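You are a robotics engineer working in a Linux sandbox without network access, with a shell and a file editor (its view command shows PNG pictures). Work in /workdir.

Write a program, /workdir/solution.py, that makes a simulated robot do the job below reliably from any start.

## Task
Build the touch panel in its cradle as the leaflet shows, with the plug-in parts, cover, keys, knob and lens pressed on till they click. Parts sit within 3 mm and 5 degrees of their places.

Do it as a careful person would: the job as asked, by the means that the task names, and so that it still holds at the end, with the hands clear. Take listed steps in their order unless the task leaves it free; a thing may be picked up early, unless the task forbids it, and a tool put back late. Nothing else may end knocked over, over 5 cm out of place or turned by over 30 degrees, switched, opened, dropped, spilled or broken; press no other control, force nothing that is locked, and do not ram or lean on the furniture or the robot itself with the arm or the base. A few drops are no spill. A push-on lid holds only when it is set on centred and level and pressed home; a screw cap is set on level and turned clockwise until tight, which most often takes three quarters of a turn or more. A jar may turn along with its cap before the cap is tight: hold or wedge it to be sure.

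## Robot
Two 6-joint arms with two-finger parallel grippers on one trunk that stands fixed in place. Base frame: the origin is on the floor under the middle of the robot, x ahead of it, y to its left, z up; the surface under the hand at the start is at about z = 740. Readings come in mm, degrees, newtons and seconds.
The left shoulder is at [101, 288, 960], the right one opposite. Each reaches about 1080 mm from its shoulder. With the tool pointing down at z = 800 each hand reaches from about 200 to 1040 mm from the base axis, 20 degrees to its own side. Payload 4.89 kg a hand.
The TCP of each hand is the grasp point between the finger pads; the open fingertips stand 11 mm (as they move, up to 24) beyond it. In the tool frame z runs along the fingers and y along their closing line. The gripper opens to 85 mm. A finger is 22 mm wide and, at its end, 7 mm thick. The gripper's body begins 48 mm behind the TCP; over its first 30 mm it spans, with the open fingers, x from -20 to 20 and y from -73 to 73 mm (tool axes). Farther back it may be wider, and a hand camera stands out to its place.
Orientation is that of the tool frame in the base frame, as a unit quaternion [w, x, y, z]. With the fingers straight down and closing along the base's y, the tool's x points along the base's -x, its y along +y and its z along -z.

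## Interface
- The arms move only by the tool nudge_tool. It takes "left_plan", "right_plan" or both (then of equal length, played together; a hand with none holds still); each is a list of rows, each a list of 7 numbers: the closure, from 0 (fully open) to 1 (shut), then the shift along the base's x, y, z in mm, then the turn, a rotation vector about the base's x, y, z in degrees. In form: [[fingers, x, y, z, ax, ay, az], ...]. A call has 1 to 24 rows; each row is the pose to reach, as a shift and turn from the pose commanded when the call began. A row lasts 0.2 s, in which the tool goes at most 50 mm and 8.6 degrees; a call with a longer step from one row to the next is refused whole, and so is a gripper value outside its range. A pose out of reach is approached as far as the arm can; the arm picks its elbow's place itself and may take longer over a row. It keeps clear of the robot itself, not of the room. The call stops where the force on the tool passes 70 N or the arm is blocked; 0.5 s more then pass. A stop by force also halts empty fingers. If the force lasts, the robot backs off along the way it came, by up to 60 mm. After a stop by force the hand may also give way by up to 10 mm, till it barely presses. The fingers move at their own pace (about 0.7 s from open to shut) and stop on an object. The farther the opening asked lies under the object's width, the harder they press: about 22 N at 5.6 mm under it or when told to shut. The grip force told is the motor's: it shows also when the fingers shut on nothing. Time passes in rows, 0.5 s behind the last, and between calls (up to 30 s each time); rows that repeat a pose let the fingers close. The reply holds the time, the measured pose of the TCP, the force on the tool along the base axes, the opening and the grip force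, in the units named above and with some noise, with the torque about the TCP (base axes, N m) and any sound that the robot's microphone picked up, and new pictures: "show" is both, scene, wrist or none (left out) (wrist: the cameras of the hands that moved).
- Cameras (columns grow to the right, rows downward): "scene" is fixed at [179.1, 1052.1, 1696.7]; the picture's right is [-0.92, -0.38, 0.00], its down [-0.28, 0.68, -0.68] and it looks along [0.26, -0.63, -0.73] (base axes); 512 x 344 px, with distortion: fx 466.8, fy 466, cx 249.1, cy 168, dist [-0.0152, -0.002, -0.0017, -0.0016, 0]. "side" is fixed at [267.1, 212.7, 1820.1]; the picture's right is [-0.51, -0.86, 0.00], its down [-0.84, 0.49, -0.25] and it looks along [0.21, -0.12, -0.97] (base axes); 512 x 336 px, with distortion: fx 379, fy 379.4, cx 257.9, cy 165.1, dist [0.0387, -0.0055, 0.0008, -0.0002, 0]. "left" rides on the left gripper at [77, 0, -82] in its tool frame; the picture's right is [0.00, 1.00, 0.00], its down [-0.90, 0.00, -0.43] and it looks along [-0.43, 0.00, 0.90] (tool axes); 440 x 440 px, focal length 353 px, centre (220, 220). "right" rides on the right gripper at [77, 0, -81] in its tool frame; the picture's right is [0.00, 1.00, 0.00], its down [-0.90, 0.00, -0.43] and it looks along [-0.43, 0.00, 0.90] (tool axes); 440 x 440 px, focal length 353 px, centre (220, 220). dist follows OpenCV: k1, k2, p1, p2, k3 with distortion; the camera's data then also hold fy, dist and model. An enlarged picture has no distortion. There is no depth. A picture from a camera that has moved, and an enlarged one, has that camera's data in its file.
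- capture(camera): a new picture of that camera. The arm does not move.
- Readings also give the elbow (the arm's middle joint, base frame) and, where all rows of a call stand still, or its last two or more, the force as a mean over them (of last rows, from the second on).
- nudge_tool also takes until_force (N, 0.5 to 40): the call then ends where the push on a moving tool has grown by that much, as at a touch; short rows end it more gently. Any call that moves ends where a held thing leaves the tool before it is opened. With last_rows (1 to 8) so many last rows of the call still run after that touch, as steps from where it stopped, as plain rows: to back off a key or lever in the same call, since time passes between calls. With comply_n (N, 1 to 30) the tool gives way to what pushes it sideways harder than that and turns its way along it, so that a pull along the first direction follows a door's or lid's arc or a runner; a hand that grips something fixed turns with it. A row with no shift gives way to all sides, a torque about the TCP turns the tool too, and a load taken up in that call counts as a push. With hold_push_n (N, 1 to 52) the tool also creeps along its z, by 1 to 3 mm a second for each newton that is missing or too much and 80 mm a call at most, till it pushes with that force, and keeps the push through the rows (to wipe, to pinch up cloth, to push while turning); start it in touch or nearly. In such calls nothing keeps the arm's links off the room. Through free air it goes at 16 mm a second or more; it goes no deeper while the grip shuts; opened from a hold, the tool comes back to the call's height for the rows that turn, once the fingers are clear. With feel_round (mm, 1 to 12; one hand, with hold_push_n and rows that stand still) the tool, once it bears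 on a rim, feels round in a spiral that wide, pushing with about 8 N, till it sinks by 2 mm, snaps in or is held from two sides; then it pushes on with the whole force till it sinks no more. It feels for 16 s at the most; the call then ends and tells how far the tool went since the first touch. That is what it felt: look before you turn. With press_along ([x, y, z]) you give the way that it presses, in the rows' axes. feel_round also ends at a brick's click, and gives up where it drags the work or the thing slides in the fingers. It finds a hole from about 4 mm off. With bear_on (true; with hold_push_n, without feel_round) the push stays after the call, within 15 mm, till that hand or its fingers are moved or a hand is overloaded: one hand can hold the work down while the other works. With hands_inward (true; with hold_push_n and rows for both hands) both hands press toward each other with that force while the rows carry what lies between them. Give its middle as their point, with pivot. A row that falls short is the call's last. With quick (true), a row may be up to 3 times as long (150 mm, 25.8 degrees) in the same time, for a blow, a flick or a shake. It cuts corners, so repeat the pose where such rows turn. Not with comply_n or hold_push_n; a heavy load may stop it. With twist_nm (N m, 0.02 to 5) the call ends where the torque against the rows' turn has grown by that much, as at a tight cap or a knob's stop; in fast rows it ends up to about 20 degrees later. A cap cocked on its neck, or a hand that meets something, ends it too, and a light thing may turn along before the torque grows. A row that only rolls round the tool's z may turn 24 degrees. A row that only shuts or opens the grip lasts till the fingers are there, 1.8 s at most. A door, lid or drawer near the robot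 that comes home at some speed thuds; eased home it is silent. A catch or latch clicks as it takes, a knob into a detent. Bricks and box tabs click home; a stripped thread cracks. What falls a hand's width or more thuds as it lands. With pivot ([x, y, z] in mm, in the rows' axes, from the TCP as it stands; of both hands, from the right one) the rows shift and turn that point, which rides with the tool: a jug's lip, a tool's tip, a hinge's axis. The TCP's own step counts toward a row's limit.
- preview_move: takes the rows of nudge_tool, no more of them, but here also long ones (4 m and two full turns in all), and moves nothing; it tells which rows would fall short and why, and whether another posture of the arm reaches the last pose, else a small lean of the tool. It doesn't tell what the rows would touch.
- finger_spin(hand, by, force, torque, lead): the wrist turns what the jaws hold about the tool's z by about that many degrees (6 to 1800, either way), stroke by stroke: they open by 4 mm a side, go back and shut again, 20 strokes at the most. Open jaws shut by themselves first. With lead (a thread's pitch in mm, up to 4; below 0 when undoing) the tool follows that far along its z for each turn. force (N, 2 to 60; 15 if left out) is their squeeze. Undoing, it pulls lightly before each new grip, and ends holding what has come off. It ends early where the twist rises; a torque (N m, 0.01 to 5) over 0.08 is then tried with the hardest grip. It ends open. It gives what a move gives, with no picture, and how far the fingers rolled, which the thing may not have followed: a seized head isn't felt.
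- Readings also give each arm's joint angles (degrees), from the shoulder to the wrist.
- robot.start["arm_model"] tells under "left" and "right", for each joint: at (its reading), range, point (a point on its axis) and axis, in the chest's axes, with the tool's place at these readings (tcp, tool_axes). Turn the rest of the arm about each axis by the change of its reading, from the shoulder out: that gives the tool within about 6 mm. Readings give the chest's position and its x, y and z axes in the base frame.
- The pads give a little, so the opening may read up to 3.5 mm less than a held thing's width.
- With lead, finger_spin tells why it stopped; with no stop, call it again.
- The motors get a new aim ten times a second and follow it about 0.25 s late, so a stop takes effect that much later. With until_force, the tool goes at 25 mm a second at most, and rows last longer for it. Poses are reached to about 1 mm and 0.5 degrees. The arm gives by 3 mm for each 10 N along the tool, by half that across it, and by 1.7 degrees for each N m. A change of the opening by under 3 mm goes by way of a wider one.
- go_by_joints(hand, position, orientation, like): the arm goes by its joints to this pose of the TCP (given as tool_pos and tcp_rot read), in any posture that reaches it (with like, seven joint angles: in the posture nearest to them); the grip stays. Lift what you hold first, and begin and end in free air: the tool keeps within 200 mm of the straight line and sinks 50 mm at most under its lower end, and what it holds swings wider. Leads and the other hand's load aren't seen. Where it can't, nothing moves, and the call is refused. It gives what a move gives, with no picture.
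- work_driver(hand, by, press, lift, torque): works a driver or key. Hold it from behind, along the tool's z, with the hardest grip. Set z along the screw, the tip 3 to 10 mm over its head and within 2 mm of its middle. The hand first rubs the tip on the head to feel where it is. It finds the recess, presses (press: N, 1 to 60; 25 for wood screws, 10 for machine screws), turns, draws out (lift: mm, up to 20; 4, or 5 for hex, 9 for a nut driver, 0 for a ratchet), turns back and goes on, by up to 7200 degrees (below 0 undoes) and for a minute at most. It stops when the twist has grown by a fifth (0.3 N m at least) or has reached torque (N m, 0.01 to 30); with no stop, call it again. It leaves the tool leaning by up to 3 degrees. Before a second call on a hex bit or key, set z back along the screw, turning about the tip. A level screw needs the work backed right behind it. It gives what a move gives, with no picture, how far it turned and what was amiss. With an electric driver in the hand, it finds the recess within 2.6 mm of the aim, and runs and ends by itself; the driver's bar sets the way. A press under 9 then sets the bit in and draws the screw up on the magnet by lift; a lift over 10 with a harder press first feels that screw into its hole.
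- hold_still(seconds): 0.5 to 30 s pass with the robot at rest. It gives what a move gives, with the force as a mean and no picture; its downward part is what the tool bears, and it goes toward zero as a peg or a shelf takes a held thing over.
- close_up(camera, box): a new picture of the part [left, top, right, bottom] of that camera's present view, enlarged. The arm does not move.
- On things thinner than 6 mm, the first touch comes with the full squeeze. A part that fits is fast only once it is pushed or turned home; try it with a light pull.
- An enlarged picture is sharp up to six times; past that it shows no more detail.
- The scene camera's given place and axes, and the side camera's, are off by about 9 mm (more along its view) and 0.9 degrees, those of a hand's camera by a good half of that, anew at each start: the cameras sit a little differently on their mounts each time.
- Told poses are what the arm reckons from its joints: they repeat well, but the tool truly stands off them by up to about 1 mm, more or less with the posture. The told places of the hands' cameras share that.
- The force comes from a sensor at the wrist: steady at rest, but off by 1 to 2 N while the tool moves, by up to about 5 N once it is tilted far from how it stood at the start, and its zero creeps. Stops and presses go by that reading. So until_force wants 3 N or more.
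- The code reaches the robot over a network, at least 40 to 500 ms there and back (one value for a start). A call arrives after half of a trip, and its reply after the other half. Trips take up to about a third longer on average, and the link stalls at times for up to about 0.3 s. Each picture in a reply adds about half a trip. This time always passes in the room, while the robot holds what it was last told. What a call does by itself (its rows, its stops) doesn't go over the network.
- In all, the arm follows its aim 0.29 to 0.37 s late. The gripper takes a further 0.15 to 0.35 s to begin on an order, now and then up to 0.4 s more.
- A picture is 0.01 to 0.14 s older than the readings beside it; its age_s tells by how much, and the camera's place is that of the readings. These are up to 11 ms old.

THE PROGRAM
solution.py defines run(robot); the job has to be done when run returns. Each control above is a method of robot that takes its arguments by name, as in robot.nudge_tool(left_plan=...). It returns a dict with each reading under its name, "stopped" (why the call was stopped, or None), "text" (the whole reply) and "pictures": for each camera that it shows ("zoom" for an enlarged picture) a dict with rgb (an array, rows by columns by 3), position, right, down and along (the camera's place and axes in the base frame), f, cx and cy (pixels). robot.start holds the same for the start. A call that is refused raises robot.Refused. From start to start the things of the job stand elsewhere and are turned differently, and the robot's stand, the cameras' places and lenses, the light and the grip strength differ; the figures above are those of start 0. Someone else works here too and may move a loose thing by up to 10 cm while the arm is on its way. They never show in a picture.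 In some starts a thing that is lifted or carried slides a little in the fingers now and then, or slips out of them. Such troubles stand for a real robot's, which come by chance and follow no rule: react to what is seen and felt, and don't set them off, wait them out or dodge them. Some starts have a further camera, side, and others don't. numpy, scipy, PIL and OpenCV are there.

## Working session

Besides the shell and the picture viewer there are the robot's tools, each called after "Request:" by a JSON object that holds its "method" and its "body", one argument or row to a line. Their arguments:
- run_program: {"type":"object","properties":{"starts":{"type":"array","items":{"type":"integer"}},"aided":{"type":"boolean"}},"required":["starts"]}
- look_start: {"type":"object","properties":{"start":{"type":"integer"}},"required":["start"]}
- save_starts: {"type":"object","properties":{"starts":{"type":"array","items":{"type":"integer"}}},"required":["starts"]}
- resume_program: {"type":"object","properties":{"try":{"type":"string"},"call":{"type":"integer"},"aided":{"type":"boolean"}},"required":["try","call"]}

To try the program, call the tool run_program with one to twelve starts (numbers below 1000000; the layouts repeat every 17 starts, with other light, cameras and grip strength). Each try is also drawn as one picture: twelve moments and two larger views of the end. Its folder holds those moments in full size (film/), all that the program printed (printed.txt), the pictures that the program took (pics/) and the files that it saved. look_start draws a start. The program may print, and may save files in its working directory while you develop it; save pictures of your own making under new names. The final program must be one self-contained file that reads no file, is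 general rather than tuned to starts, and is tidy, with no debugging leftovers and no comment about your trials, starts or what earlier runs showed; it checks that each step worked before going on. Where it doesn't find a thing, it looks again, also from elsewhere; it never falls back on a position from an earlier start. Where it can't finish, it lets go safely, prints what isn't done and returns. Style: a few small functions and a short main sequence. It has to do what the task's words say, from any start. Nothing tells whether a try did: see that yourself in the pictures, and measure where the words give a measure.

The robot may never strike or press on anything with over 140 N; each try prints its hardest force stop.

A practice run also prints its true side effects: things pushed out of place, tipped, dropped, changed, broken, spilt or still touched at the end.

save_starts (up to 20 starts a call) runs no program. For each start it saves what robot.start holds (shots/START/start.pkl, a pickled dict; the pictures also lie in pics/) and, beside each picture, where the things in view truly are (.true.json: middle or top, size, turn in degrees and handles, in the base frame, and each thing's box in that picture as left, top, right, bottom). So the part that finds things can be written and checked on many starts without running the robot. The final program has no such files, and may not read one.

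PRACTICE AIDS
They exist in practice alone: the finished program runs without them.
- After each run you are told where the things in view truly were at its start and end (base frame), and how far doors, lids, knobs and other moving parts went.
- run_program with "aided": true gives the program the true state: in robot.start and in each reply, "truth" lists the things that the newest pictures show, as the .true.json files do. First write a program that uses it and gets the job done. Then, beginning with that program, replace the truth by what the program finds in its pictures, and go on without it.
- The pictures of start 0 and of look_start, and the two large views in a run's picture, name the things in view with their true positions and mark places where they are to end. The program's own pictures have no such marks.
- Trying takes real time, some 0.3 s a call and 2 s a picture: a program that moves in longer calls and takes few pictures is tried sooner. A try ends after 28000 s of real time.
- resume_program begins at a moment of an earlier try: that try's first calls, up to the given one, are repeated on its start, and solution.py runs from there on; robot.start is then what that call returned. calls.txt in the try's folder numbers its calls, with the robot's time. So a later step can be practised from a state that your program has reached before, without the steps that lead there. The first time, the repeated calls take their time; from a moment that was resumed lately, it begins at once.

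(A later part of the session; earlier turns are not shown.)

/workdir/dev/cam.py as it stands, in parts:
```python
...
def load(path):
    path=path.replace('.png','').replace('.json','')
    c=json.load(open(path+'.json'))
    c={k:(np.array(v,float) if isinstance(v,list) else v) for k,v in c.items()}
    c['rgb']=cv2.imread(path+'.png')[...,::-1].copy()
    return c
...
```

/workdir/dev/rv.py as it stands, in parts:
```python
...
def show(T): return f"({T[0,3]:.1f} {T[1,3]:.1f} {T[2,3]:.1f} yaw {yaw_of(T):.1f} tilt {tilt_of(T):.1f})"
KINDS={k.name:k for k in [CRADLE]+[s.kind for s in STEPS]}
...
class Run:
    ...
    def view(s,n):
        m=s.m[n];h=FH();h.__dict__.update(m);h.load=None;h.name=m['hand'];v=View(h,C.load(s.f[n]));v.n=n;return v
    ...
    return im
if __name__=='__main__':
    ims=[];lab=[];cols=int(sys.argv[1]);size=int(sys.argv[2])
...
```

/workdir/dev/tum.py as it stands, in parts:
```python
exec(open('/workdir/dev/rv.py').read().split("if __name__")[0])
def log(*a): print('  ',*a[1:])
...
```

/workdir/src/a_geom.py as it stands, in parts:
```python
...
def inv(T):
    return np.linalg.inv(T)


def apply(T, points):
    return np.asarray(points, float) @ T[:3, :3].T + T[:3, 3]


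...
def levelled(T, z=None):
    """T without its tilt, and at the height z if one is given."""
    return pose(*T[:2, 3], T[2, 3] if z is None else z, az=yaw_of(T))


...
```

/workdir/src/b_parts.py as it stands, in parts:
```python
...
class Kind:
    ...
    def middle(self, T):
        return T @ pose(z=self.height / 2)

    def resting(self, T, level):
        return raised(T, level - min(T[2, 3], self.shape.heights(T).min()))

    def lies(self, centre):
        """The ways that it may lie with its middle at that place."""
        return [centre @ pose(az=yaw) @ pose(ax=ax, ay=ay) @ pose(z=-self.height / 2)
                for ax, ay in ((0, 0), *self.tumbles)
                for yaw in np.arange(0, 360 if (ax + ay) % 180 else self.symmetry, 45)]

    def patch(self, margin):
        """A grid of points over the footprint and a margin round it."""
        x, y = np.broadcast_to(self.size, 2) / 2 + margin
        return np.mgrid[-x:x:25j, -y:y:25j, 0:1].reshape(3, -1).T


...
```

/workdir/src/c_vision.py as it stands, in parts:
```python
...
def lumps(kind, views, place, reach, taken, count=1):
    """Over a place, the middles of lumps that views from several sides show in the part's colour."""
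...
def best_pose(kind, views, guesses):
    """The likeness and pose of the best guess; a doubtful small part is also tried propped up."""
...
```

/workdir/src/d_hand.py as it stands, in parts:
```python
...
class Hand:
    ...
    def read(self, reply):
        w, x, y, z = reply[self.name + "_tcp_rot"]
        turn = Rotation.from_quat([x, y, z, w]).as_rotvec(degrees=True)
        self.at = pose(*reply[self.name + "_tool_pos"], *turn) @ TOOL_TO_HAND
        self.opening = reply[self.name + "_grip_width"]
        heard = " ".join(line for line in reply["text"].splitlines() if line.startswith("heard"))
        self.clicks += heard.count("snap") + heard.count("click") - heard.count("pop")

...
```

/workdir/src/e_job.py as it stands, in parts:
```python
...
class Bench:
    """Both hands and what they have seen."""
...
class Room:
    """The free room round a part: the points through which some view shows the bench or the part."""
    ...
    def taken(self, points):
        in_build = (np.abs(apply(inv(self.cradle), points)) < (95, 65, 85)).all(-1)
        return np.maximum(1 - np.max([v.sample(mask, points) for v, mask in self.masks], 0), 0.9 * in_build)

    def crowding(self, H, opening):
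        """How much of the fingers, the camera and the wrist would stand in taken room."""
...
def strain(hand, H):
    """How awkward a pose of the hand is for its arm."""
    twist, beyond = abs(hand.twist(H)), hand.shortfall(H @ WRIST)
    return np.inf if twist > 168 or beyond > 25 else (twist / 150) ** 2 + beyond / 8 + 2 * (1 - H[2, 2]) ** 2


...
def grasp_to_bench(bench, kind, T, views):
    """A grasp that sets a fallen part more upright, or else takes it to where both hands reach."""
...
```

```bash
cd /workdir && cat > dev/plan.py <<'E'
exec(open('/workdir/dev/rv.py').read().split("if __name__")[0])
def fake(r,n):
    m=r.m[n];h=Hand.__new__(Hand);h.name=m['hand'];h.side=1 if h.name=='left' else -1;h.base=np.array([60,420*h.side]);h.cradle=m['cradle'];h.can_go=lambda *a:True
    b=Bench.__new__(Bench);b.hand=h;b.misses=[];b.views=[r.view(k) for k in r.ns[:10]]
    for v in b.views:
        last=[r.m[k] for k in r.ns if r.m[k]['hand']==v.hand.name][-1];v.hand.mount=last['mount'];v.hand.mat=last['mat']
    return b
for a in sys.argv[1:]:
    if 'start' in a: r=Run(a);continue
    n=int(a);vs=[r.view(k) for k in [m for m in r.ns if m<=n][-3:]]
    k=[k for k in r.keep if k['n']==n][0];kind=KINDS[k['kind']]
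    m,T=best_pose(kind,vs,kind.lies(*lumps(kind,vs,levelled(k['rough'],740),25,[])));b=fake(r,n);T=kind.resting(T,b.level)
    wide=r.view([m for m in r.ns if m>n][0]);b.hand.view_from_above=lambda *a,**k:wide
    t=time.time();g=grasp_to_bench(b,kind,T,vs);room=Room(b,kind,T,vs+[wide]);there=g.place@inv(g.load.held);w=g.load.width+10
    print(n,kind.name,round(time.time()-t),'s',np.round([g.cost,strain(b.hand,g.at),strain(b.hand,there),room.crowding(g.at,w),room.crowding(there,w),40*room.taken(apply(levelled(kind.middle(g.place),b.level),kind.patch(6))).mean()],2),show(g.at),show(there))
E
(python3 dev/plan.py 017_start9 172 252 280 772 1108 > /tmp/a.txt & python3 dev/plan.py 017_start2 425 585 643 788 820 >/tmp/b.txt; wait); cat /tmp/a.txt /tmp/b.txt
```

```text
172 terminal block 1 s [4.11 0.4  0.07 3.36 1.   0.  ] (449.0 312.7 762.6 yaw -5.6 tilt 56.4) (475.0 235.9 767.2 yaw -0.0 tilt 35.0)
252 terminal block 1 s [5.8  0.36 0.44 4.63 0.   0.  ] (509.5 241.3 762.7 yaw -6.3 tilt 55.0) (464.1 179.9 767.3 yaw 60.0 tilt 35.0)
280 terminal block 1 s [5.95 0.35 0.37 4.87 0.6  0.  ] (516.9 206.1 762.9 yaw -6.6 tilt 54.4) (441.6 293.3 767.4 yaw -60.0 tilt 35.0)
772 yellow key cap 2 s [0.72 0.4  0.   0.   0.   0.  ] (439.6 -258.0 768.6 yaw -149.9 tilt 15.0) (436.7 76.2 768.6 yaw -29.9 tilt 15.0)
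1108 lens 1 s [0.93 0.06 0.36 0.5  0.   0.  ] (463.7 539.0 766.7 yaw 30.0 tilt 34.4) (531.0 550.6 764.5 yaw 30.0 tilt 55.0)
425 relay 1 s [2.17 1.   0.37 0.5  0.14 0.  ] (542.1 -105.0 766.4 yaw -168.6 tilt 35.1) (507.1 26.3 764.2 yaw -60.0 tilt 55.0)
585 spacer 1 s [0.46 0.08 0.37 0.   0.   0.  ] (614.5 396.3 766.3 yaw 8.2 tilt 36.4) (572.5 450.2 766.9 yaw -0.0 tilt 55.0)
643 red key cap 2 s [1.27 0.01 0.11 1.   0.   0.  ] (524.2 87.4 769.7 yaw -5.9 tilt 16.7) (504.1 -0.6 767.4 yaw -60.0 tilt 35.0)
788 knob 7 s [1.1  0.15 0.38 0.4  0.   0.  ] (510.7 301.5 766.5 yaw 37.4 tilt 35.1) (549.4 425.0 764.1 yaw 60.0 tilt 55.0)
820 knob 1 s [3.85 0.07 0.37 3.4  0.   0.  ] (486.3 438.4 770.5 yaw 1.0 tilt 31.6) (516.8 498.8 764.1 yaw 0.0 tilt 55.0)
```

```bash
cd /workdir && wc -l src/*.py && cat build.sh && cat src/a_geom.py src/b_parts.py
```

```text
  158 src/a_geom.py
  162 src/b_parts.py
  307 src/c_vision.py
  168 src/d_hand.py
  624 src/e_job.py
   24 src/x_drag.py
   26 src/x_pop.py
   32 src/x_tumble.py
   35 src/z_dev.py
 1536 total
#!/bin/bash
# build.sh dev|final
cd /workdir && python3 - "$1" <<'P'
import sys,re
s='\n\n'.join(open(f'src/{f}.py').read().rstrip('\n')+'\n' for f in('a_geom','b_parts','c_vision','d_hand','e_job'))
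if sys.argv[1]=='final': s=re.sub(r'(?m)^ *(log|keep)\(.*\n','',s)
else:
    s+='\n\n'+open('src/z_dev.py').read()
    if sys.argv[1]!='dev': s+='\n\n'+open(f'src/{sys.argv[1]}.py').read()
compile(s,'solution.py','exec');open('solution.py','w').write(s);print(len(s.split('\n')),'lines')
P
"""Builds the touch panel in its cradle, in the order of the leaflet.

Each part is found by its colour and then by fitting its edges in the pictures
of a hand camera. Lengths are in mm, angles in degrees, forces in newtons.
"""
from dataclasses import dataclass
from functools import cached_property
from itertools import product

import cv2
import numpy as np
from scipy.ndimage import gaussian_filter
from scipy.spatial.transform import Rotation

# ---------------------------------------------------------------- poses

UP = np.array([0.0, 0.0, 1.0])


def pose(x=0.0, y=0.0, z=0.0, ax=0.0, ay=0.0, az=0.0):
    """A 4x4 pose from a shift (mm) and a rotation vector (degrees)."""
    T = np.eye(4)
    T[:3, :3] = cv2.Rodrigues(np.radians([ax, ay, az]))[0]
    T[:3, 3] = x, y, z
    return T


def inv(T):
    return np.linalg.inv(T)


def apply(T, points):
    return np.asarray(points, float) @ T[:3, :3].T + T[:3, 3]


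def norm(v):
    return np.linalg.norm(v, axis=-1)


def unit(v):
    return v / np.maximum(norm(v), 1e-9)[..., None]


def wrap(angle, period=360.0):
    return (angle + period / 2) % period - period / 2


def yaw_of(T):
    return np.degrees(np.arctan2(T[1, 0], T[0, 0]))


def tilt_of(T):
    return np.degrees(np.arccos(np.clip(T[2, 2], -1, 1)))


def step_between(A, B):
    """Shift and turn, in base axes, that lead from pose A to pose B."""
    turn = Rotation.from_matrix(B[:3, :3] @ A[:3, :3].T).as_rotvec(degrees=True)
    return np.r_[B[:3, 3] - A[:3, 3], turn]


def stepped(T, step):
    """T after a shift and a turn about its own origin, both in base axes."""
    S = pose(*step)
    S[:3, :3] = S[:3, :3] @ T[:3, :3]
    S[:3, 3] += T[:3, 3]
    return S


def raised(T, dz):
    return pose(z=dz) @ T


def levelled(T, z=None):
    """T without its tilt, and at the height z if one is given."""
    return pose(*T[:2, 3], T[2, 3] if z is None else z, az=yaw_of(T))


def apart(A, B):
    return norm(A[:2, 3] - B[:2, 3])


# ---------------------------------------------------------------- shapes

CORNERS = np.array([[1, 1], [-1, 1], [-1, -1], [1, -1]])


def outline(size, z, at=(0, 0), inset=0.0):
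    """Corners of a rectangle (size is a pair) or a circle (size is a diameter)."""
    if np.isscalar(size):
        a = np.linspace(0, 2 * np.pi, 36 if size > 11 else 16, endpoint=False)
        xy = (size / 2 - inset) * np.c_[np.cos(a), np.sin(a)]
    else:
        xy = (np.array(size) / 2 - inset) * CORNERS
    return np.c_[xy + at, np.full(len(xy), z)]


def edge_table(*columns):
    """One row for each edge: its two ends and the normals of its two faces."""
    return np.stack(np.broadcast_arrays(*columns), -2).reshape(-1, 4, 3)


def solid(size, profile, at=(0, 0), drawn=True, opaque=True):
    """A convex body as (edges, planes, vertices); profile lists z or (z, inset)."""
    levels = [(p, 0.0) if np.isscalar(p) else p for p in profile]
    V = np.array([outline(size, z, at, inset) for z, inset in levels])
    W = np.roll(V, -1, 1)
    sides = unit(np.cross((W - V)[:-1], V[1:] - V[:-1]))
    cap = np.broadcast_to(UP, V[:1].shape)
    faces = np.concatenate([-cap, sides, cap])
    edges = np.concatenate([edge_table(V, W, faces[:-1], faces[1:]),
                            edge_table(V[:-1], V[1:], sides, np.roll(sides, 1, 1))])
    planes = np.c_[sides.reshape(-1, 3), -(sides * V[:-1]).sum(-1).ravel()]
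    planes = np.vstack([planes, [0, 0, -1, levels[0][0]], [0, 0, 1, -levels[-1][0]]])
    return edges if drawn else edges[:0], planes if opaque else None, V.reshape(-1, 3)


def mark(size, z, at=(0, 0), facing=UP):
    """The rim of a hole or of a print on a level face."""
    V = outline(size, z, at)
    return edge_table(V, np.roll(V, -1, 0), facing, facing), None, V


class Shape:
    """Some solids and marks, with points along their edges."""

    def __init__(self, spacing, *pieces):
        edges = np.concatenate([p[0] for p in pieces])
        self.hulls = [p[1] for p in pieces if p[1] is not None]
        self.vertices = [p[2] for p in pieces]
        lengths = norm(edges[:, 1] - edges[:, 0])
        counts = np.ceil(lengths / spacing).astype(int)
        along = np.concatenate([(np.arange(n) + 0.5) / n for n in counts])[:, None]
        a, b, self.face1, self.face2 = np.repeat(edges, counts, 0).transpose(1, 0, 2)
        self.points = a + (b - a) * along
        self.tangents = unit(b - a)
        bend = (self.face1 * self.face2).sum(1)
        self.sharp = (bend < 0.8) | (bend > 0.99999)

    def heights(self, T):
        return apply(T, np.concatenate(self.vertices))[:, 2]

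    def hides(self, points, eye):
        """Which of the points the solids hide from the eye (in the shape's frame)."""
        hidden = np.zeros(len(points), bool)
        for planes in self.hulls:
            depth = points @ planes[:, :3].T + planes[:, 3] + 0.03
            rate = (eye - points) @ planes[:, :3].T + 1e-9
            enter = np.where(rate < 0, -depth / rate, 0).max(1)
            hidden |= enter < np.where(rate > 0, -depth / rate, 1).min(1)
        return hidden

    def edges_from(self, eye):
        """Indices of the points that show as an edge from the eye."""
        rays = eye - self.points
        front1, front2 = (rays * self.face1).sum(1) > 0, (rays * self.face2).sum(1) > 0
        index = np.flatnonzero((front1 != front2) | (front1 & self.sharp))
        return index[~self.hides(self.points[index], eye)]
# ---------------------------------------------------------------- the parts
# A part's frame has its origin under its middle; seen from the panel's front,
# x runs to the right, y to the back and z up.

@dataclass(eq=False)
class Kind:
    name: str
    colour: str
    size: object            # footprint: (length, width) or a diameter
    height: float           # of its main body
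    symmetry: float         # the least turn about z that leaves it the same
    shape: Shape
    grips: tuple = ()       # (x, y, fingertip height, yaw of the hand, width held)
    clicks: bool = False    # when it is pressed home
    tumbles: tuple = ()     # turns about x and y in which it may lie after a fall

    @property
    def radius(self):
        return norm(outline(self.size, 0)).max()

    @property
    def small(self):
        return self.radius < 30

    @property
    def angular(self):
        return not np.isscalar(self.size)

    def middle(self, T):
        return T @ pose(z=self.height / 2)

    def resting(self, T, level):
        return raised(T, level - min(T[2, 3], self.shape.heights(T).min()))

    def lies(self, centre):
        """The ways that it may lie with its middle at that place."""
        return [centre @ pose(az=yaw) @ pose(ax=ax, ay=ay) @ pose(z=-self.height / 2)
                for ax, ay in ((0, 0), *self.tumbles)
                for yaw in np.arange(0, 360 if (ax + ay) % 180 else self.symmetry, 45)]

    def patch(self, margin):
        """A grid of points over the footprint and a margin round it."""
        x, y = np.broadcast_to(self.size, 2) / 2 + margin
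        return np.mgrid[-x:x:25j, -y:y:25j, 0:1].reshape(3, -1).T


def brackets(inner, thick, arm, profile, at=(0, 0), bevel=0.0):
    """Four L-shaped corner guides round a pocket of half size inner."""
    (x, y), (low, high) = inner, profile
    walls = [((arm + thick, thick), (x + (thick - arm) / 2, y + thick / 2), (0, 1)),
             ((thick, arm), (x + thick / 2, y - arm / 2), (1, 0))]
    return [solid(size, [low, high - bevel, (high, bevel * (CORNERS * c * side < 0))], c * mid + at)
            for c in CORNERS for size, mid, side in walls]


ASLANT, ON_SIDE, ON_FRONT, ON_HEAD = (0, 52), (0, 90), (90, 0), (0, 180)


def round_part(name, colour, diameter, profile, tips, tumbles, *details, clicks=True):
    return Kind(name, colour, diameter, profile[-1][0], 15, Shape(1.0, solid(diameter, profile), *details),
                ((0, 0, tips, 0, diameter),), clicks, tumbles)


def block_part(name, colour, size, profile, tips, tumbles, *details):
    square = size[0] == size[1]
    grips = ((0, 0, tips, 0, size[1]), (0, 0, tips, 90, size[0]))
    return Kind(name, colour, size, profile[-1][0], 90 if square else 180,
                Shape(1.0, solid(size, profile), *details), grips[:1] if square else grips, True, tumbles)


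def pane(name, colour, thick, window, tips):
    shape = Shape(3.0, solid((96, 54), [0, thick]), mark(window, thick))
    return Kind(name, colour, (96, 54), thick, 180, shape,
                tuple((x, 0, tips, 0, 54) for x in (0, 12, -12, 22, -22)))


POSTS = CORNERS * (72, 42)
WINDOW = (-12, 14)
KEY_HOLES = {"green": (-54, -33), "yellow": (-24, -33), "blue": (6, -33), "red": (36, -33)}
LENS_HOLE, SHAFT = (64, -33), (64, 14)
RELAY_SOCKETS, TERMINAL_SOCKET, BUZZER_SOCKET = [(-44, 19), (-44, -19)], (46, -19), (46, 19)

CRADLE = Kind("cradle", "black", (215, 155), 10, 360, Shape(
    4.0, solid((215, 155), [0.3, 9.7]), *brackets((85.45, 55.45), 7.2, 16, (10, 17), bevel=2.5),
    *[mark(7.8, 12.3, c * (100.6, 70.6)) for c in CORNERS]))
SHELL = Kind("back shell", "grey", (170, 110), 14, 180, Shape(
    4.0, solid((170, 110), [2.3, 7.8]), solid((163.6, 103.6), [7.8, 11.9], opaque=False),
    solid((163.5, 103.5), [7.8, 9.8], drawn=False), mark((158.8, 98.8), 14),
    *[solid(4.8, [12, 39.2, (43, 1.4)], at) for at in POSTS]),
    ((0, -52.2, 4, 0, 5.6), (25, -52.2, 4, 0, 5.6), (-25, -52.2, 4, 0, 5.6), (82.2, 0, 4, 90, 5.6)))
BOARD = Kind("circuit board", "green", (156, 96), 1.6, 360, Shape(
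    3.0, solid((156, 96), [0, 1.6]), solid((33.6, 23.5), [1.6, 13.1]),
    *[solid((24.4, 17.4), [1.6, 6.3], at) for at in RELAY_SOCKETS],
    solid((32.6, 16.6), [1.6, 6.6], TERMINAL_SOCKET), solid(19.2, [1.6, 5.5], BUZZER_SOCKET),
    *[mark(6.25, 1.6, at) for at in POSTS]),
    ((0, 0, 4, 0, 24), (0, 0, 4, 90, 34)))
CARRIER = Kind("display carrier", "blue or black", (156, 96), 2.4, 360, Shape(
    3.0, solid((156, 96), [0, 2.4]), solid((105.8, 13.8), [2.4, 10.3], (-9, -33)),
    *brackets((48.55, 27.5), 2.35, 10, (2.4, 11.6), WINDOW, bevel=1.2),
    *[mark(7.4, 11, at) for at in KEY_HOLES.values()], *[mark(6.25, 2.4, at) for at in POSTS]),
    ((-5, -33, 3.6, 0, 14),))
DISPLAY = pane("display module", "neutral", 6.6, (89.8, 47.8), 0.3)
GLASS = pane("cover glass", "tinted", 2.8, (86, 44), -1.5)
COVER = Kind("front cover", "white", (170, 110), 42.4, 360, Shape(
    3.0, solid((170, 110), [0, 42.4]), mark((90, 48), 42.4, WINDOW), mark(9, 42.4, LENS_HOLE),
    solid((101.9, 3.9), [42.4, 55.2], (-12, 42)), solid(5.9, [44.4, 53.7], SHAFT),
    *[solid((3.9, 48), [42.4, 55.2], (x, 16)) for x in (-61, 37)],
    *[mark((10, 10), 42.4, at) for at in KEY_HOLES.values()],
    *[mark((14, 3), 42.4, (x, -47)) for x, _ in KEY_HOLES.values()]),
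    ((0, 42, 44, 0, 4), (37, 8, 44, 90, 4)), True)
SPACER = round_part("spacer", "white", 12, [0.5, (21.8, 0)], 12, (ON_SIDE,), mark(7.8, 21.8), clicks=False)
BUZZER = round_part("buzzer", "black", 14, [0.5, (14.4, 0)], 6, (ON_SIDE, ON_HEAD), mark(2.6, 14.5))
KNOB = round_part("knob", "black", 24.4, [1, 14.7, (16.4, 1.1)], 4, (ON_SIDE, ON_HEAD), mark(9, 0.5, facing=-UP))
LENS = round_part("lens", "amber", 15, [4.9, 14, (17, 1.5)], 6.5, (ASLANT, ON_SIDE, ON_HEAD),
                  solid(7.6, [0, 4.9]))
RELAY = block_part("relay", "orange", (20, 13), [0.8, (16, 0)], 7, (ON_SIDE, ON_FRONT, ON_HEAD),
                   mark((14.6, 7.9), 16.3), mark((4.6, 3.6), 16.3))
TERMINAL = block_part("terminal block", "green", (28, 12), [0.6, (17, 0)], 7, (ON_SIDE, ON_FRONT, ON_HEAD),
                      *[mark(3.8, 17.2, (x, 0)) for x in range(-10, 11, 5)])
KEYS = {colour: block_part(colour + " key cap", colour, (16, 16), [5, 15, (16, 1)], 7,
                           (ASLANT, ON_SIDE, ON_HEAD), solid((8.2, 8.2), [0, 5])) for colour in KEY_HOLES}


@dataclass(eq=False)
class Step:
    kind: Kind
    host: Kind              # the part that it sits on
    seat: np.ndarray        # its pose on that part
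    entry: float            # how far over its seat it first meets something


STEPS = [
    Step(SHELL, CRADLE, pose(0, 0, 10), 7),
    Step(BOARD, SHELL, pose(0, 0, 10), 33),
    Step(BUZZER, BOARD, pose(*BUZZER_SOCKET, 1.6), 4),
    Step(TERMINAL, BOARD, pose(*TERMINAL_SOCKET, 1.6), 5),
    *[Step(RELAY, BOARD, pose(*at, 1.6), 5) for at in RELAY_SOCKETS],
    *[Step(SPACER, SHELL, pose(*at, 11.6), 31.4) for at in POSTS[[1, 0, 2, 3]]],
    Step(CARRIER, SHELL, pose(0, 0, 33.6), 9.4),
    Step(DISPLAY, CARRIER, pose(*WINDOW, 2.4), 9.4),
    Step(GLASS, CARRIER, pose(*WINDOW, 9.2), 3),
    Step(COVER, SHELL, pose(0, 0, 8), 38),
    *[Step(KEYS[colour], COVER, pose(*at, 37.4), 5) for colour, at in KEY_HOLES.items()],
    Step(LENS, COVER, pose(*LENS_HOLE, 37.4), 5),
    Step(KNOB, COVER, pose(*SHAFT, 44.4), 9.5),
]


def tip_reach(opening):
    """How far the fingertips stand beyond the TCP at this opening."""
    return np.interp(opening, [0, 13, 25, 43, 54, 64, 75, 85],
                     [23.9, 24.3, 24.0, 22.2, 20.3, 17.9, 14.6, 10.9])


def fingers(opening):
    """The gripper's fingers in the hand's frame: z up, y along the closing line."""
    tip, pieces = -tip_reach(opening), []
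    for side in (-1, 1):
        for width, near, far, low, high in ((22, 0.5, 7, 0, 38), (16, 7, 13, 6, 38), (34, 0, 32, 36, 70)):
            middle = side * (opening + near + far) / 2
            pieces.append(solid((width, far - near), [tip + low, tip + high], (0, middle)))
    return Shape(4.0, *pieces)
```

```bash
cd /workdir && cat src/c_vision.py
```

```text
# ---------------------------------------------------------------- pictures

BENCH_Z = 740.0
BENCH_TINT = np.array([-0.19, 0.15])    # log R/G and log B/G of the bench mat in white light
HUES = {"red": (-22, 30, 0.4), "orange": (-60, -20, 0.35), "amber": (-82, -46, 0.45),
        "yellow": (-105, -70, 0.45), "green": (-170, -120, 0.28), "blue": (98, 130, 0.4),
        "teal": (158, 230, 0.1), "bench": (122, 162, 0.14)}     # hue from, to; least saturation


def log_colours(rgb):
    return np.log(cv2.GaussianBlur(rgb.astype(np.float32), (0, 0), 1.0) + 8)


def tint_of(logs):
    return logs[..., [0, 2]] - logs[..., [1]]


def bench_colour(logs, guess=None):
    """The mat's log colour among these pixels: it is the wide bluish area."""
    logs = logs.reshape(-1, 3)[::7]
    if guess is None:
        guess = logs[np.argsort(2 * logs[:, 2] - logs[:, 1] - logs[:, 0])[int(0.7 * len(logs))]]
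    for reach in (0.1, 0.07, 0.07):
        near = norm(tint_of(logs - guess)) < reach
        if near.mean() > 0.1:
            guess = np.median(logs[near], 0)
    return guess


class View:
    """A picture of a hand's camera."""

    def __init__(self, hand, picture):
        self.hand, self.hand_at, self.fingers = hand, hand.at, fingers(hand.opening)
        self.rgb, self.f = np.asarray(picture["rgb"]), picture["f"]
        self.centre = np.array([picture["cx"], picture["cy"]]) - 0.5
        self.size = np.array(self.rgb.shape[1::-1])
        axes = np.column_stack([picture[k] for k in ("right", "down", "along")])
        self.told = pose(*picture["position"], *Rotation.from_matrix(axes).as_rotvec(degrees=True))

    @property
    def camera(self):
        return self.told @ self.hand.mount

    def project(self, points):
        q = apply(inv(self.camera), points)
        return q[..., :2] / np.maximum(q[..., 2:], 1.0) * self.f + self.centre

    def on_level(self, pixels, z):
        """The points at height z that these pixels show."""
        rays = np.c_[(pixels - self.centre) / self.f, np.ones(len(pixels))] @ self.camera[:3, :3].T
        return self.camera[:3, 3] + rays * (z - self.camera[2, 3]) / rays[:, 2:]

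    def scale(self, T):
        """Pixels to the mm at the pose T."""
        return self.f / (inv(self.camera) @ T)[2, 3]

    def sample(self, image, points):
        """Values of an image where the points show; zero outside the picture."""
        uv = self.project(points).astype(np.float32)
        grid = uv.reshape(len(uv), -1, 2)
        return cv2.remap(np.asarray(image, np.float32), grid, None, cv2.INTER_LINEAR).reshape(uv.shape[:-1])

    def silhouette(self, shape, T, grow=0):
        mask = np.zeros(self.rgb.shape[:2], np.uint8)
        for vertices in shape.vertices:
            corners = self.project(apply(T, vertices)).round().astype(np.int32)
            cv2.fillConvexPoly(mask, cv2.convexHull(corners), 1)
        return cv2.dilate(mask, np.ones((2 * grow + 1,) * 2, np.uint8)) > 0

    def colours_ahead(self):
        """The log colours of the pixels that show the bench right before the robot."""
        patch = Shape(100, solid((330, 800), [-1, 0], (595, 50)))
        shown = self.silhouette(patch, pose(z=BENCH_Z)) & ~self.silhouette(self.fingers, self.hand_at, 6)
        return log_colours(self.rgb)[shown]

    @cached_property
    def tones(self):
        return cv2.GaussianBlur(np.sqrt(self.rgb.astype(np.float32) * 255), (0, 0), 0.8)

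    @cached_property
    def grain(self):
        return np.percentile(norm(np.diff(self.tones, axis=0)), 40)

    @cached_property
    def contrast(self):
        """How clear an edge each pixel lies on, 0 to 1, for eight directions of its normal."""
        dx, dy = (cv2.Sobel(self.tones, -1, *order) / 8 for order in ((1, 0), (0, 1)))
        slopes = np.array([norm(dx * np.cos(a) + dy * np.sin(a)) for a in np.arange(8) * np.pi / 8])
        slopes = np.maximum(slopes - 1.5 * np.median(slopes), 0).astype(np.float32)
        return slopes / (slopes + 6)

    @cached_property
    def colours(self):
        """A mask for each colour name, balanced on the bench mat."""
        logs = log_colours(self.rgb)
        logs -= bench_colour(logs, self.hand.mat)
        tint, light = tint_of(logs) + BENCH_TINT, logs.mean(-1)
        strength, hue = norm(tint), np.degrees(np.arctan2(tint[..., 1], tint[..., 0]))
        masks = {name: ((hue - low) % 360 < high - low) & (strength > least)
                 for name, (low, high, least) in HUES.items()}
        neutral = (strength < 0.14) | (light < -0.85) & (strength < 0.3)
        masks["bench"] &= ~masks["blue"] & ~neutral
        masks.update(neutral=neutral, white=neutral & (light > -0.2), grey=neutral & (light < 0.15),
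                     black=neutral & (light < -0.3), tinted=neutral | masks["teal"])
        masks.update({"blue or black": masks["blue"] | masks["black"], "any": True})
        clear = ~self.silhouette(self.fingers, self.hand_at, 6)
        return {name: mask & clear for name, mask in masks.items()}

    def edges(self, shape, T, others=()):
        """The edge points of a shape at T that show: index, pixel and normal in the picture."""
        eye = self.camera[:3, 3]
        index = shape.edges_from(apply(inv(T), eye))
        points = apply(T, shape.points[index])
        pixels = self.project(points)
        shown = ((pixels > 3) & (pixels < self.size - 4)).all(1)
        for other, at in ((self.fingers, self.hand_at), *others):
            shown &= ~other.hides(apply(inv(at), points), apply(inv(at), eye))
        along = unit(self.project(points + 0.1 * shape.tangents[index] @ T[:3, :3].T) - pixels)
        return index[shown], pixels[shown], (along[:, ::-1] * (1, -1))[shown]

    def edge_offsets(self, pixels, normals, reach):
        """How far along each normal the picture has an edge, in pixels; nan for none."""
        if not len(pixels):
            return np.zeros(0)
        steps = np.arange(-np.ceil(reach) - 1, np.ceil(reach) + 1.1, 0.5)
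        lines = pixels[:, None] + steps[:, None] * normals[:, None]
        sideways = (normals[:, ::-1] * (1, -1))[:, None]
        tones = np.mean([cv2.remap(self.tones, (lines + k * sideways).astype(np.float32), None,
                                   cv2.INTER_CUBIC, borderMode=cv2.BORDER_REPLICATE)
                         for k in (-2, -1, 0, 1, 2)], 0)
        slope = norm(tones[:, 2:] - tones[:, :-2])
        before, here, after = slope[:, :-2], slope[:, 1:-1], slope[:, 2:]
        peaks = (here >= before) & (here > after) & (here > 2 + 2 * self.grain)
        merit = peaks * np.sqrt(here) * np.exp(-1.5 * (steps[2:-2] / reach) ** 2)
        places = steps[2:-2] + 0.25 * (before - after) / np.minimum(before - 2 * here + after, -1e-6)
        return np.where(peaks.any(1), places[np.arange(len(places)), merit.argmax(1)], np.nan)


# ---------------------------------------------------------------- fitting shapes to pictures

def edge_equations(shape, view, T, reach, others=()):
    """Edge points, how a shift of each shows in the picture, its misfit and its weight."""
    index, pixels, normals = view.edges(shape, T, others)
    reach = max(2.0, reach * view.scale(T))
    offsets = view.edge_offsets(pixels, normals, reach)
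    ok = np.isfinite(offsets)
    points, normals, offsets = apply(T, shape.points[index[ok]]), normals[ok], offsets[ok]
    q = apply(inv(view.camera), points)
    slopes = np.c_[normals, -(normals * q[:, :2]).sum(1) / q[:, 2]] @ view.camera[:3, :3].T
    weights = 4 / (1 + (3 * offsets / reach) ** 2)
    return points, slopes, offsets * q[:, 2] / view.f, weights


def twist_rows(points, slopes, frame):
    """The same slopes for a shift and a turn in the given frame."""
    slopes = slopes @ frame[:3, :3]
    return np.c_[slopes, np.radians(np.cross(apply(inv(frame), points), slopes))]


def improved(x, rows, misfits, weights, spread):
    """One Gauss-Newton step; spread tells how far x is expected to lie from zero."""
    prior = 1 / np.maximum(spread, 1e-3) ** 2
    normal = rows.T @ (rows * weights[:, None]) + np.diag(prior)
    return x + np.linalg.solve(normal, rows.T @ (weights * misfits) - prior * x)


def fit(shape, views, T, spread, frame=None, others=(), reaches=(2, 1.5, 1, 0.7, 0.5, 0.5)):
    """The pose near T that lays the shape's edges on those in the views."""
    frame = T if frame is None else frame
    local, x = inv(frame) @ T, np.zeros(6)
    for reach in reaches:
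        equations = [edge_equations(shape, v, frame @ pose(*x) @ local, reach, others) for v in views]
        points, slopes, misfits, weights = map(np.concatenate, zip(*equations))
        x = improved(x, twist_rows(points, slopes, frame @ pose(*x[:3])), misfits, weights, spread)
    return frame @ pose(*x) @ local


def edge_merits(shape, view, T, frame, steps, slack):
    """How well the shape's edges meet the picture's, within slack, after each step in the frame."""
    index, _, normals = view.edges(shape, T)
    if len(index) < 12:
        return 0
    few = slice(None, None, 1 + len(index) // 250)
    points = apply(inv(frame) @ T, shape.points[index[few]])
    channel = np.round(np.arctan2(normals[few, 1], normals[few, 0]) * 8 / np.pi).astype(int) % 8
    turns = Rotation.from_rotvec(steps[:, 3:], degrees=True).as_matrix()
    moved = points @ turns.transpose(0, 2, 1) + steps[:, None, :3]
    uv = view.project(apply(frame, moved)).round().astype(int).clip(0, view.size - 1)
    slack *= view.scale(T)
    kernel = np.ones((2 * int(slack * 0.7) + 1,) * 2, np.uint8)
    maps = np.array([cv2.GaussianBlur(cv2.dilate(m, kernel), (0, 0), 0.4 + slack / 3) for m in view.contrast])
    return maps[channel, uv[..., 1], uv[..., 0]].mean(1)


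def snap(shape, views, T, span, frame=None):
    """Coarse to fine search for the best edge match, within span along the frame's axes."""
    frame, span = T if frame is None else frame, np.array(span, float)
    count = {1: 15, 2: 15, 3: 11, 4: 7}.get(np.count_nonzero(span), 5)
    for _ in range(3):
        steps = np.array(list(product(*[np.linspace(-s, s, count if s else 1) for s in span])))
        merit = sum(edge_merits(shape, v, T, frame, steps, span[:3].max() / (count - 1)) for v in views)
        best = frame @ pose(*steps[np.argmax(merit - 0.002 * norm(steps / (span + 1e-9)))])
        T, frame, span = best @ inv(frame) @ T, best, span * 2.4 / (count - 1)
    return T


def support(shape, view, T, others=()):
    """The share of a shape's edge points that the picture bears out."""
    _, pixels, normals = view.edges(shape, T, others)
    slack = max(1.0, 0.35 * view.scale(T))
    offsets = view.edge_offsets(pixels, normals, 1.5 * slack)
    return (np.abs(offsets) < slack).sum() / max(len(offsets), 30)


def likeness(kind, view, T):
    """How well a part at T explains the picture, by its edges and its colour; 0 to 1."""
    inside = view.silhouette(kind.shape, T)
    gap = 1 + int(view.scale(T))
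    band = view.silhouette(kind.shape, T, 3 * gap) & ~view.silhouette(kind.shape, T, gap)
    share, spill = ((view.colours[kind.colour] & m).sum() / max(m.sum(), 1) for m in (inside, band))
    shown = len(view.edges(kind.shape, T)[0])
    whole = len(kind.shape.edges_from(apply(inv(T), view.camera[:3, 3])))
    return support(kind.shape, view, T) * min(1, share / 0.65) * (1 - spill / 2) * min(1, shown / whole / 0.8)


def footprint_kernel(corners, cell):
    """Weights that reward a colour inside a footprint and count it against all round."""
    half = int(norm(corners).max() / cell) + 7
    inside = np.zeros((2 * half + 1,) * 2, np.uint8)
    cv2.fillConvexPoly(inside, cv2.convexHull((corners / cell + half).round().astype(np.int32)), 1)
    distance = cv2.distanceTransform(1 - inside, cv2.DIST_L2, 3)
    band = (distance > 1.5) & (distance < 4.5)
    return np.float32(inside / inside.sum()), np.float32(band / band.sum())


def blobs(kind, view, level, count):
    """Rough poses where a patch of the part's colour and size lies on the bench."""
    cell = np.min(kind.size) / (10 if kind.small else 22)
    z = level + kind.height * 0.6
    seen = view.on_level(view.size * np.array([[0, 0], [1, 0], [0, 0.85], [1, 0.85]]), z)
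    xs, ys = (np.arange(seen[:, i].min(), seen[:, i].max(), cell) for i in (0, 1))
    grid = np.stack(np.broadcast_arrays(xs[None], ys[:, None], z), -1)
    colour, bench = (view.sample(view.colours[name], grid) for name in (kind.colour, "bench"))
    yaws = np.arange(0, min(kind.symmetry, 180), 15 if kind.small else 6)
    merits = []
    for yaw in yaws:
        inside, band = footprint_kernel(apply(pose(az=yaw), outline(kind.size, 0))[:, :2], cell)
        filled, spilt, free = (cv2.filter2D(m, -1, k, borderType=cv2.BORDER_CONSTANT)
                               for m, k in ((colour, inside), (colour, band), (bench, band)))
        merits.append((filled - 0.7 * spilt) * np.minimum(1, free / 0.4))
    merit, turn, found = np.max(merits, 0), np.argmax(merits, 0), []
    while len(found) < count and merit.max() > 0.35:
        row, column = np.unravel_index(merit.argmax(), merit.shape)
        found.append(pose(xs[column], ys[row], level, az=yaws[turn[row, column]]))
        cv2.circle(merit, (int(column), int(row)), int(1.2 * kind.radius / cell), 0, -1)
    return found


def sightings(kind, view, level, count=3):
    """Where parts of this kind may lie in the view, as (likeness, pose), the best first."""
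    found = []
    for rough in blobs(kind, view, level, count):
        slack = 4 if kind.small else 14
        turn = kind.angular * (45 if kind.small else 8)
        tries = []
        for flip in range(0, int(kind.symmetry), 90 if kind.small else 180):
            T = snap(kind.shape, [view], rough @ pose(az=flip), (slack, slack, 0, 0, 0, turn))
            T = fit(kind.shape, [view], T, (3, 3, 0 if kind.small else 3, 0, 0, turn))
            tries.append((likeness(kind, view, T), T))
        found.append(max(tries, key=lambda s: s[0]))
    return sorted(found, key=lambda s: -s[0])


def lumps(kind, views, place, reach, taken, count=1):
    """Over a place, the middles of lumps that views from several sides show in the part's colour."""
    grid = place[:3, 3] + np.moveaxis(np.mgrid[-reach:reach:2.5, -reach:reach:2.5, -20:100:2.5], 0, -1)
    shown = np.mean([v.sample(v.colours[kind.colour], grid) for v in views], 0)
    denied = np.max([v.sample(v.colours["any"] ^ v.colours[kind.colour], grid) for v in views], 0)
    merit = gaussian_filter(shown * (1 - denied), 2) - 1.5 * gaussian_filter(shown * (1 - denied), 6)
    known = [kind.middle(T) for T in taken]
    for _ in range(count):
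        for T in known:
            merit[norm(grid[..., :2] - T[:2, 3]) < kind.radius + 4] = -1
        known.append(pose(*grid.reshape(-1, 3)[merit.argmax()]))
    return known[len(taken):]


def weighed(kind, views, T):
    """Fits a guess to views from several sides; returns its score, its likeness and its pose."""
    span, reaches = ((4, 4, 5, 0, 0, 25), (2, 1.5, 1, 1)) if kind.small else ((8, 8, 10, 0, 0, 4), (3, 2, 2, 1.5, 1, 1))
    T = snap(kind.shape, views, T, span, pose(*kind.middle(T)[:3, 3]))
    T = fit(kind.shape, views, T, (4, 4, 4, 4, 4, 4 * kind.angular), kind.middle(T), reaches=reaches)
    singly = [(v, fit(kind.shape, [v], T, (0.5, 0.5, 0, 0, 0, 0), pose(), reaches=(1, 0.7, 0.5))) for v in views]
    merit = np.mean([likeness(kind, v, U) for v, U in singly]) * (kind.shape.heights(T).min() > BENCH_Z - 5)
    return merit * np.sqrt(sum(len(v.edges(kind.shape, U)[0]) for v, U in singly)), merit, T


def best_pose(kind, views, guesses):
    """The likeness and pose of the best guess; a doubtful small part is also tried propped up."""
    tries = sorted((weighed(kind, views, T) for T in guesses), key=lambda s: -s[0])
    if kind.small and 0.35 < tries[0][1] < 0.8:
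        propped = [stepped(kind.middle(T), (0, 0, 0, ax, ay, 0)) @ pose(z=-kind.height / 2)
                   for _, _, T in tries[:4] for ax, ay, _ in outline(44, 0)[::6]]
        tries = sorted(tries + [weighed(kind, views, T) for T in propped], key=lambda s: -s[0])
    log('poses', kind.name, [(round(a, 1), round(b, 2), round(tilt_of(T)), int(np.sign(T[:3, 2] @ tries[0][2][:3, 2]))) for a, b, T in tries[:6]])
    return tries[0][1:]
```

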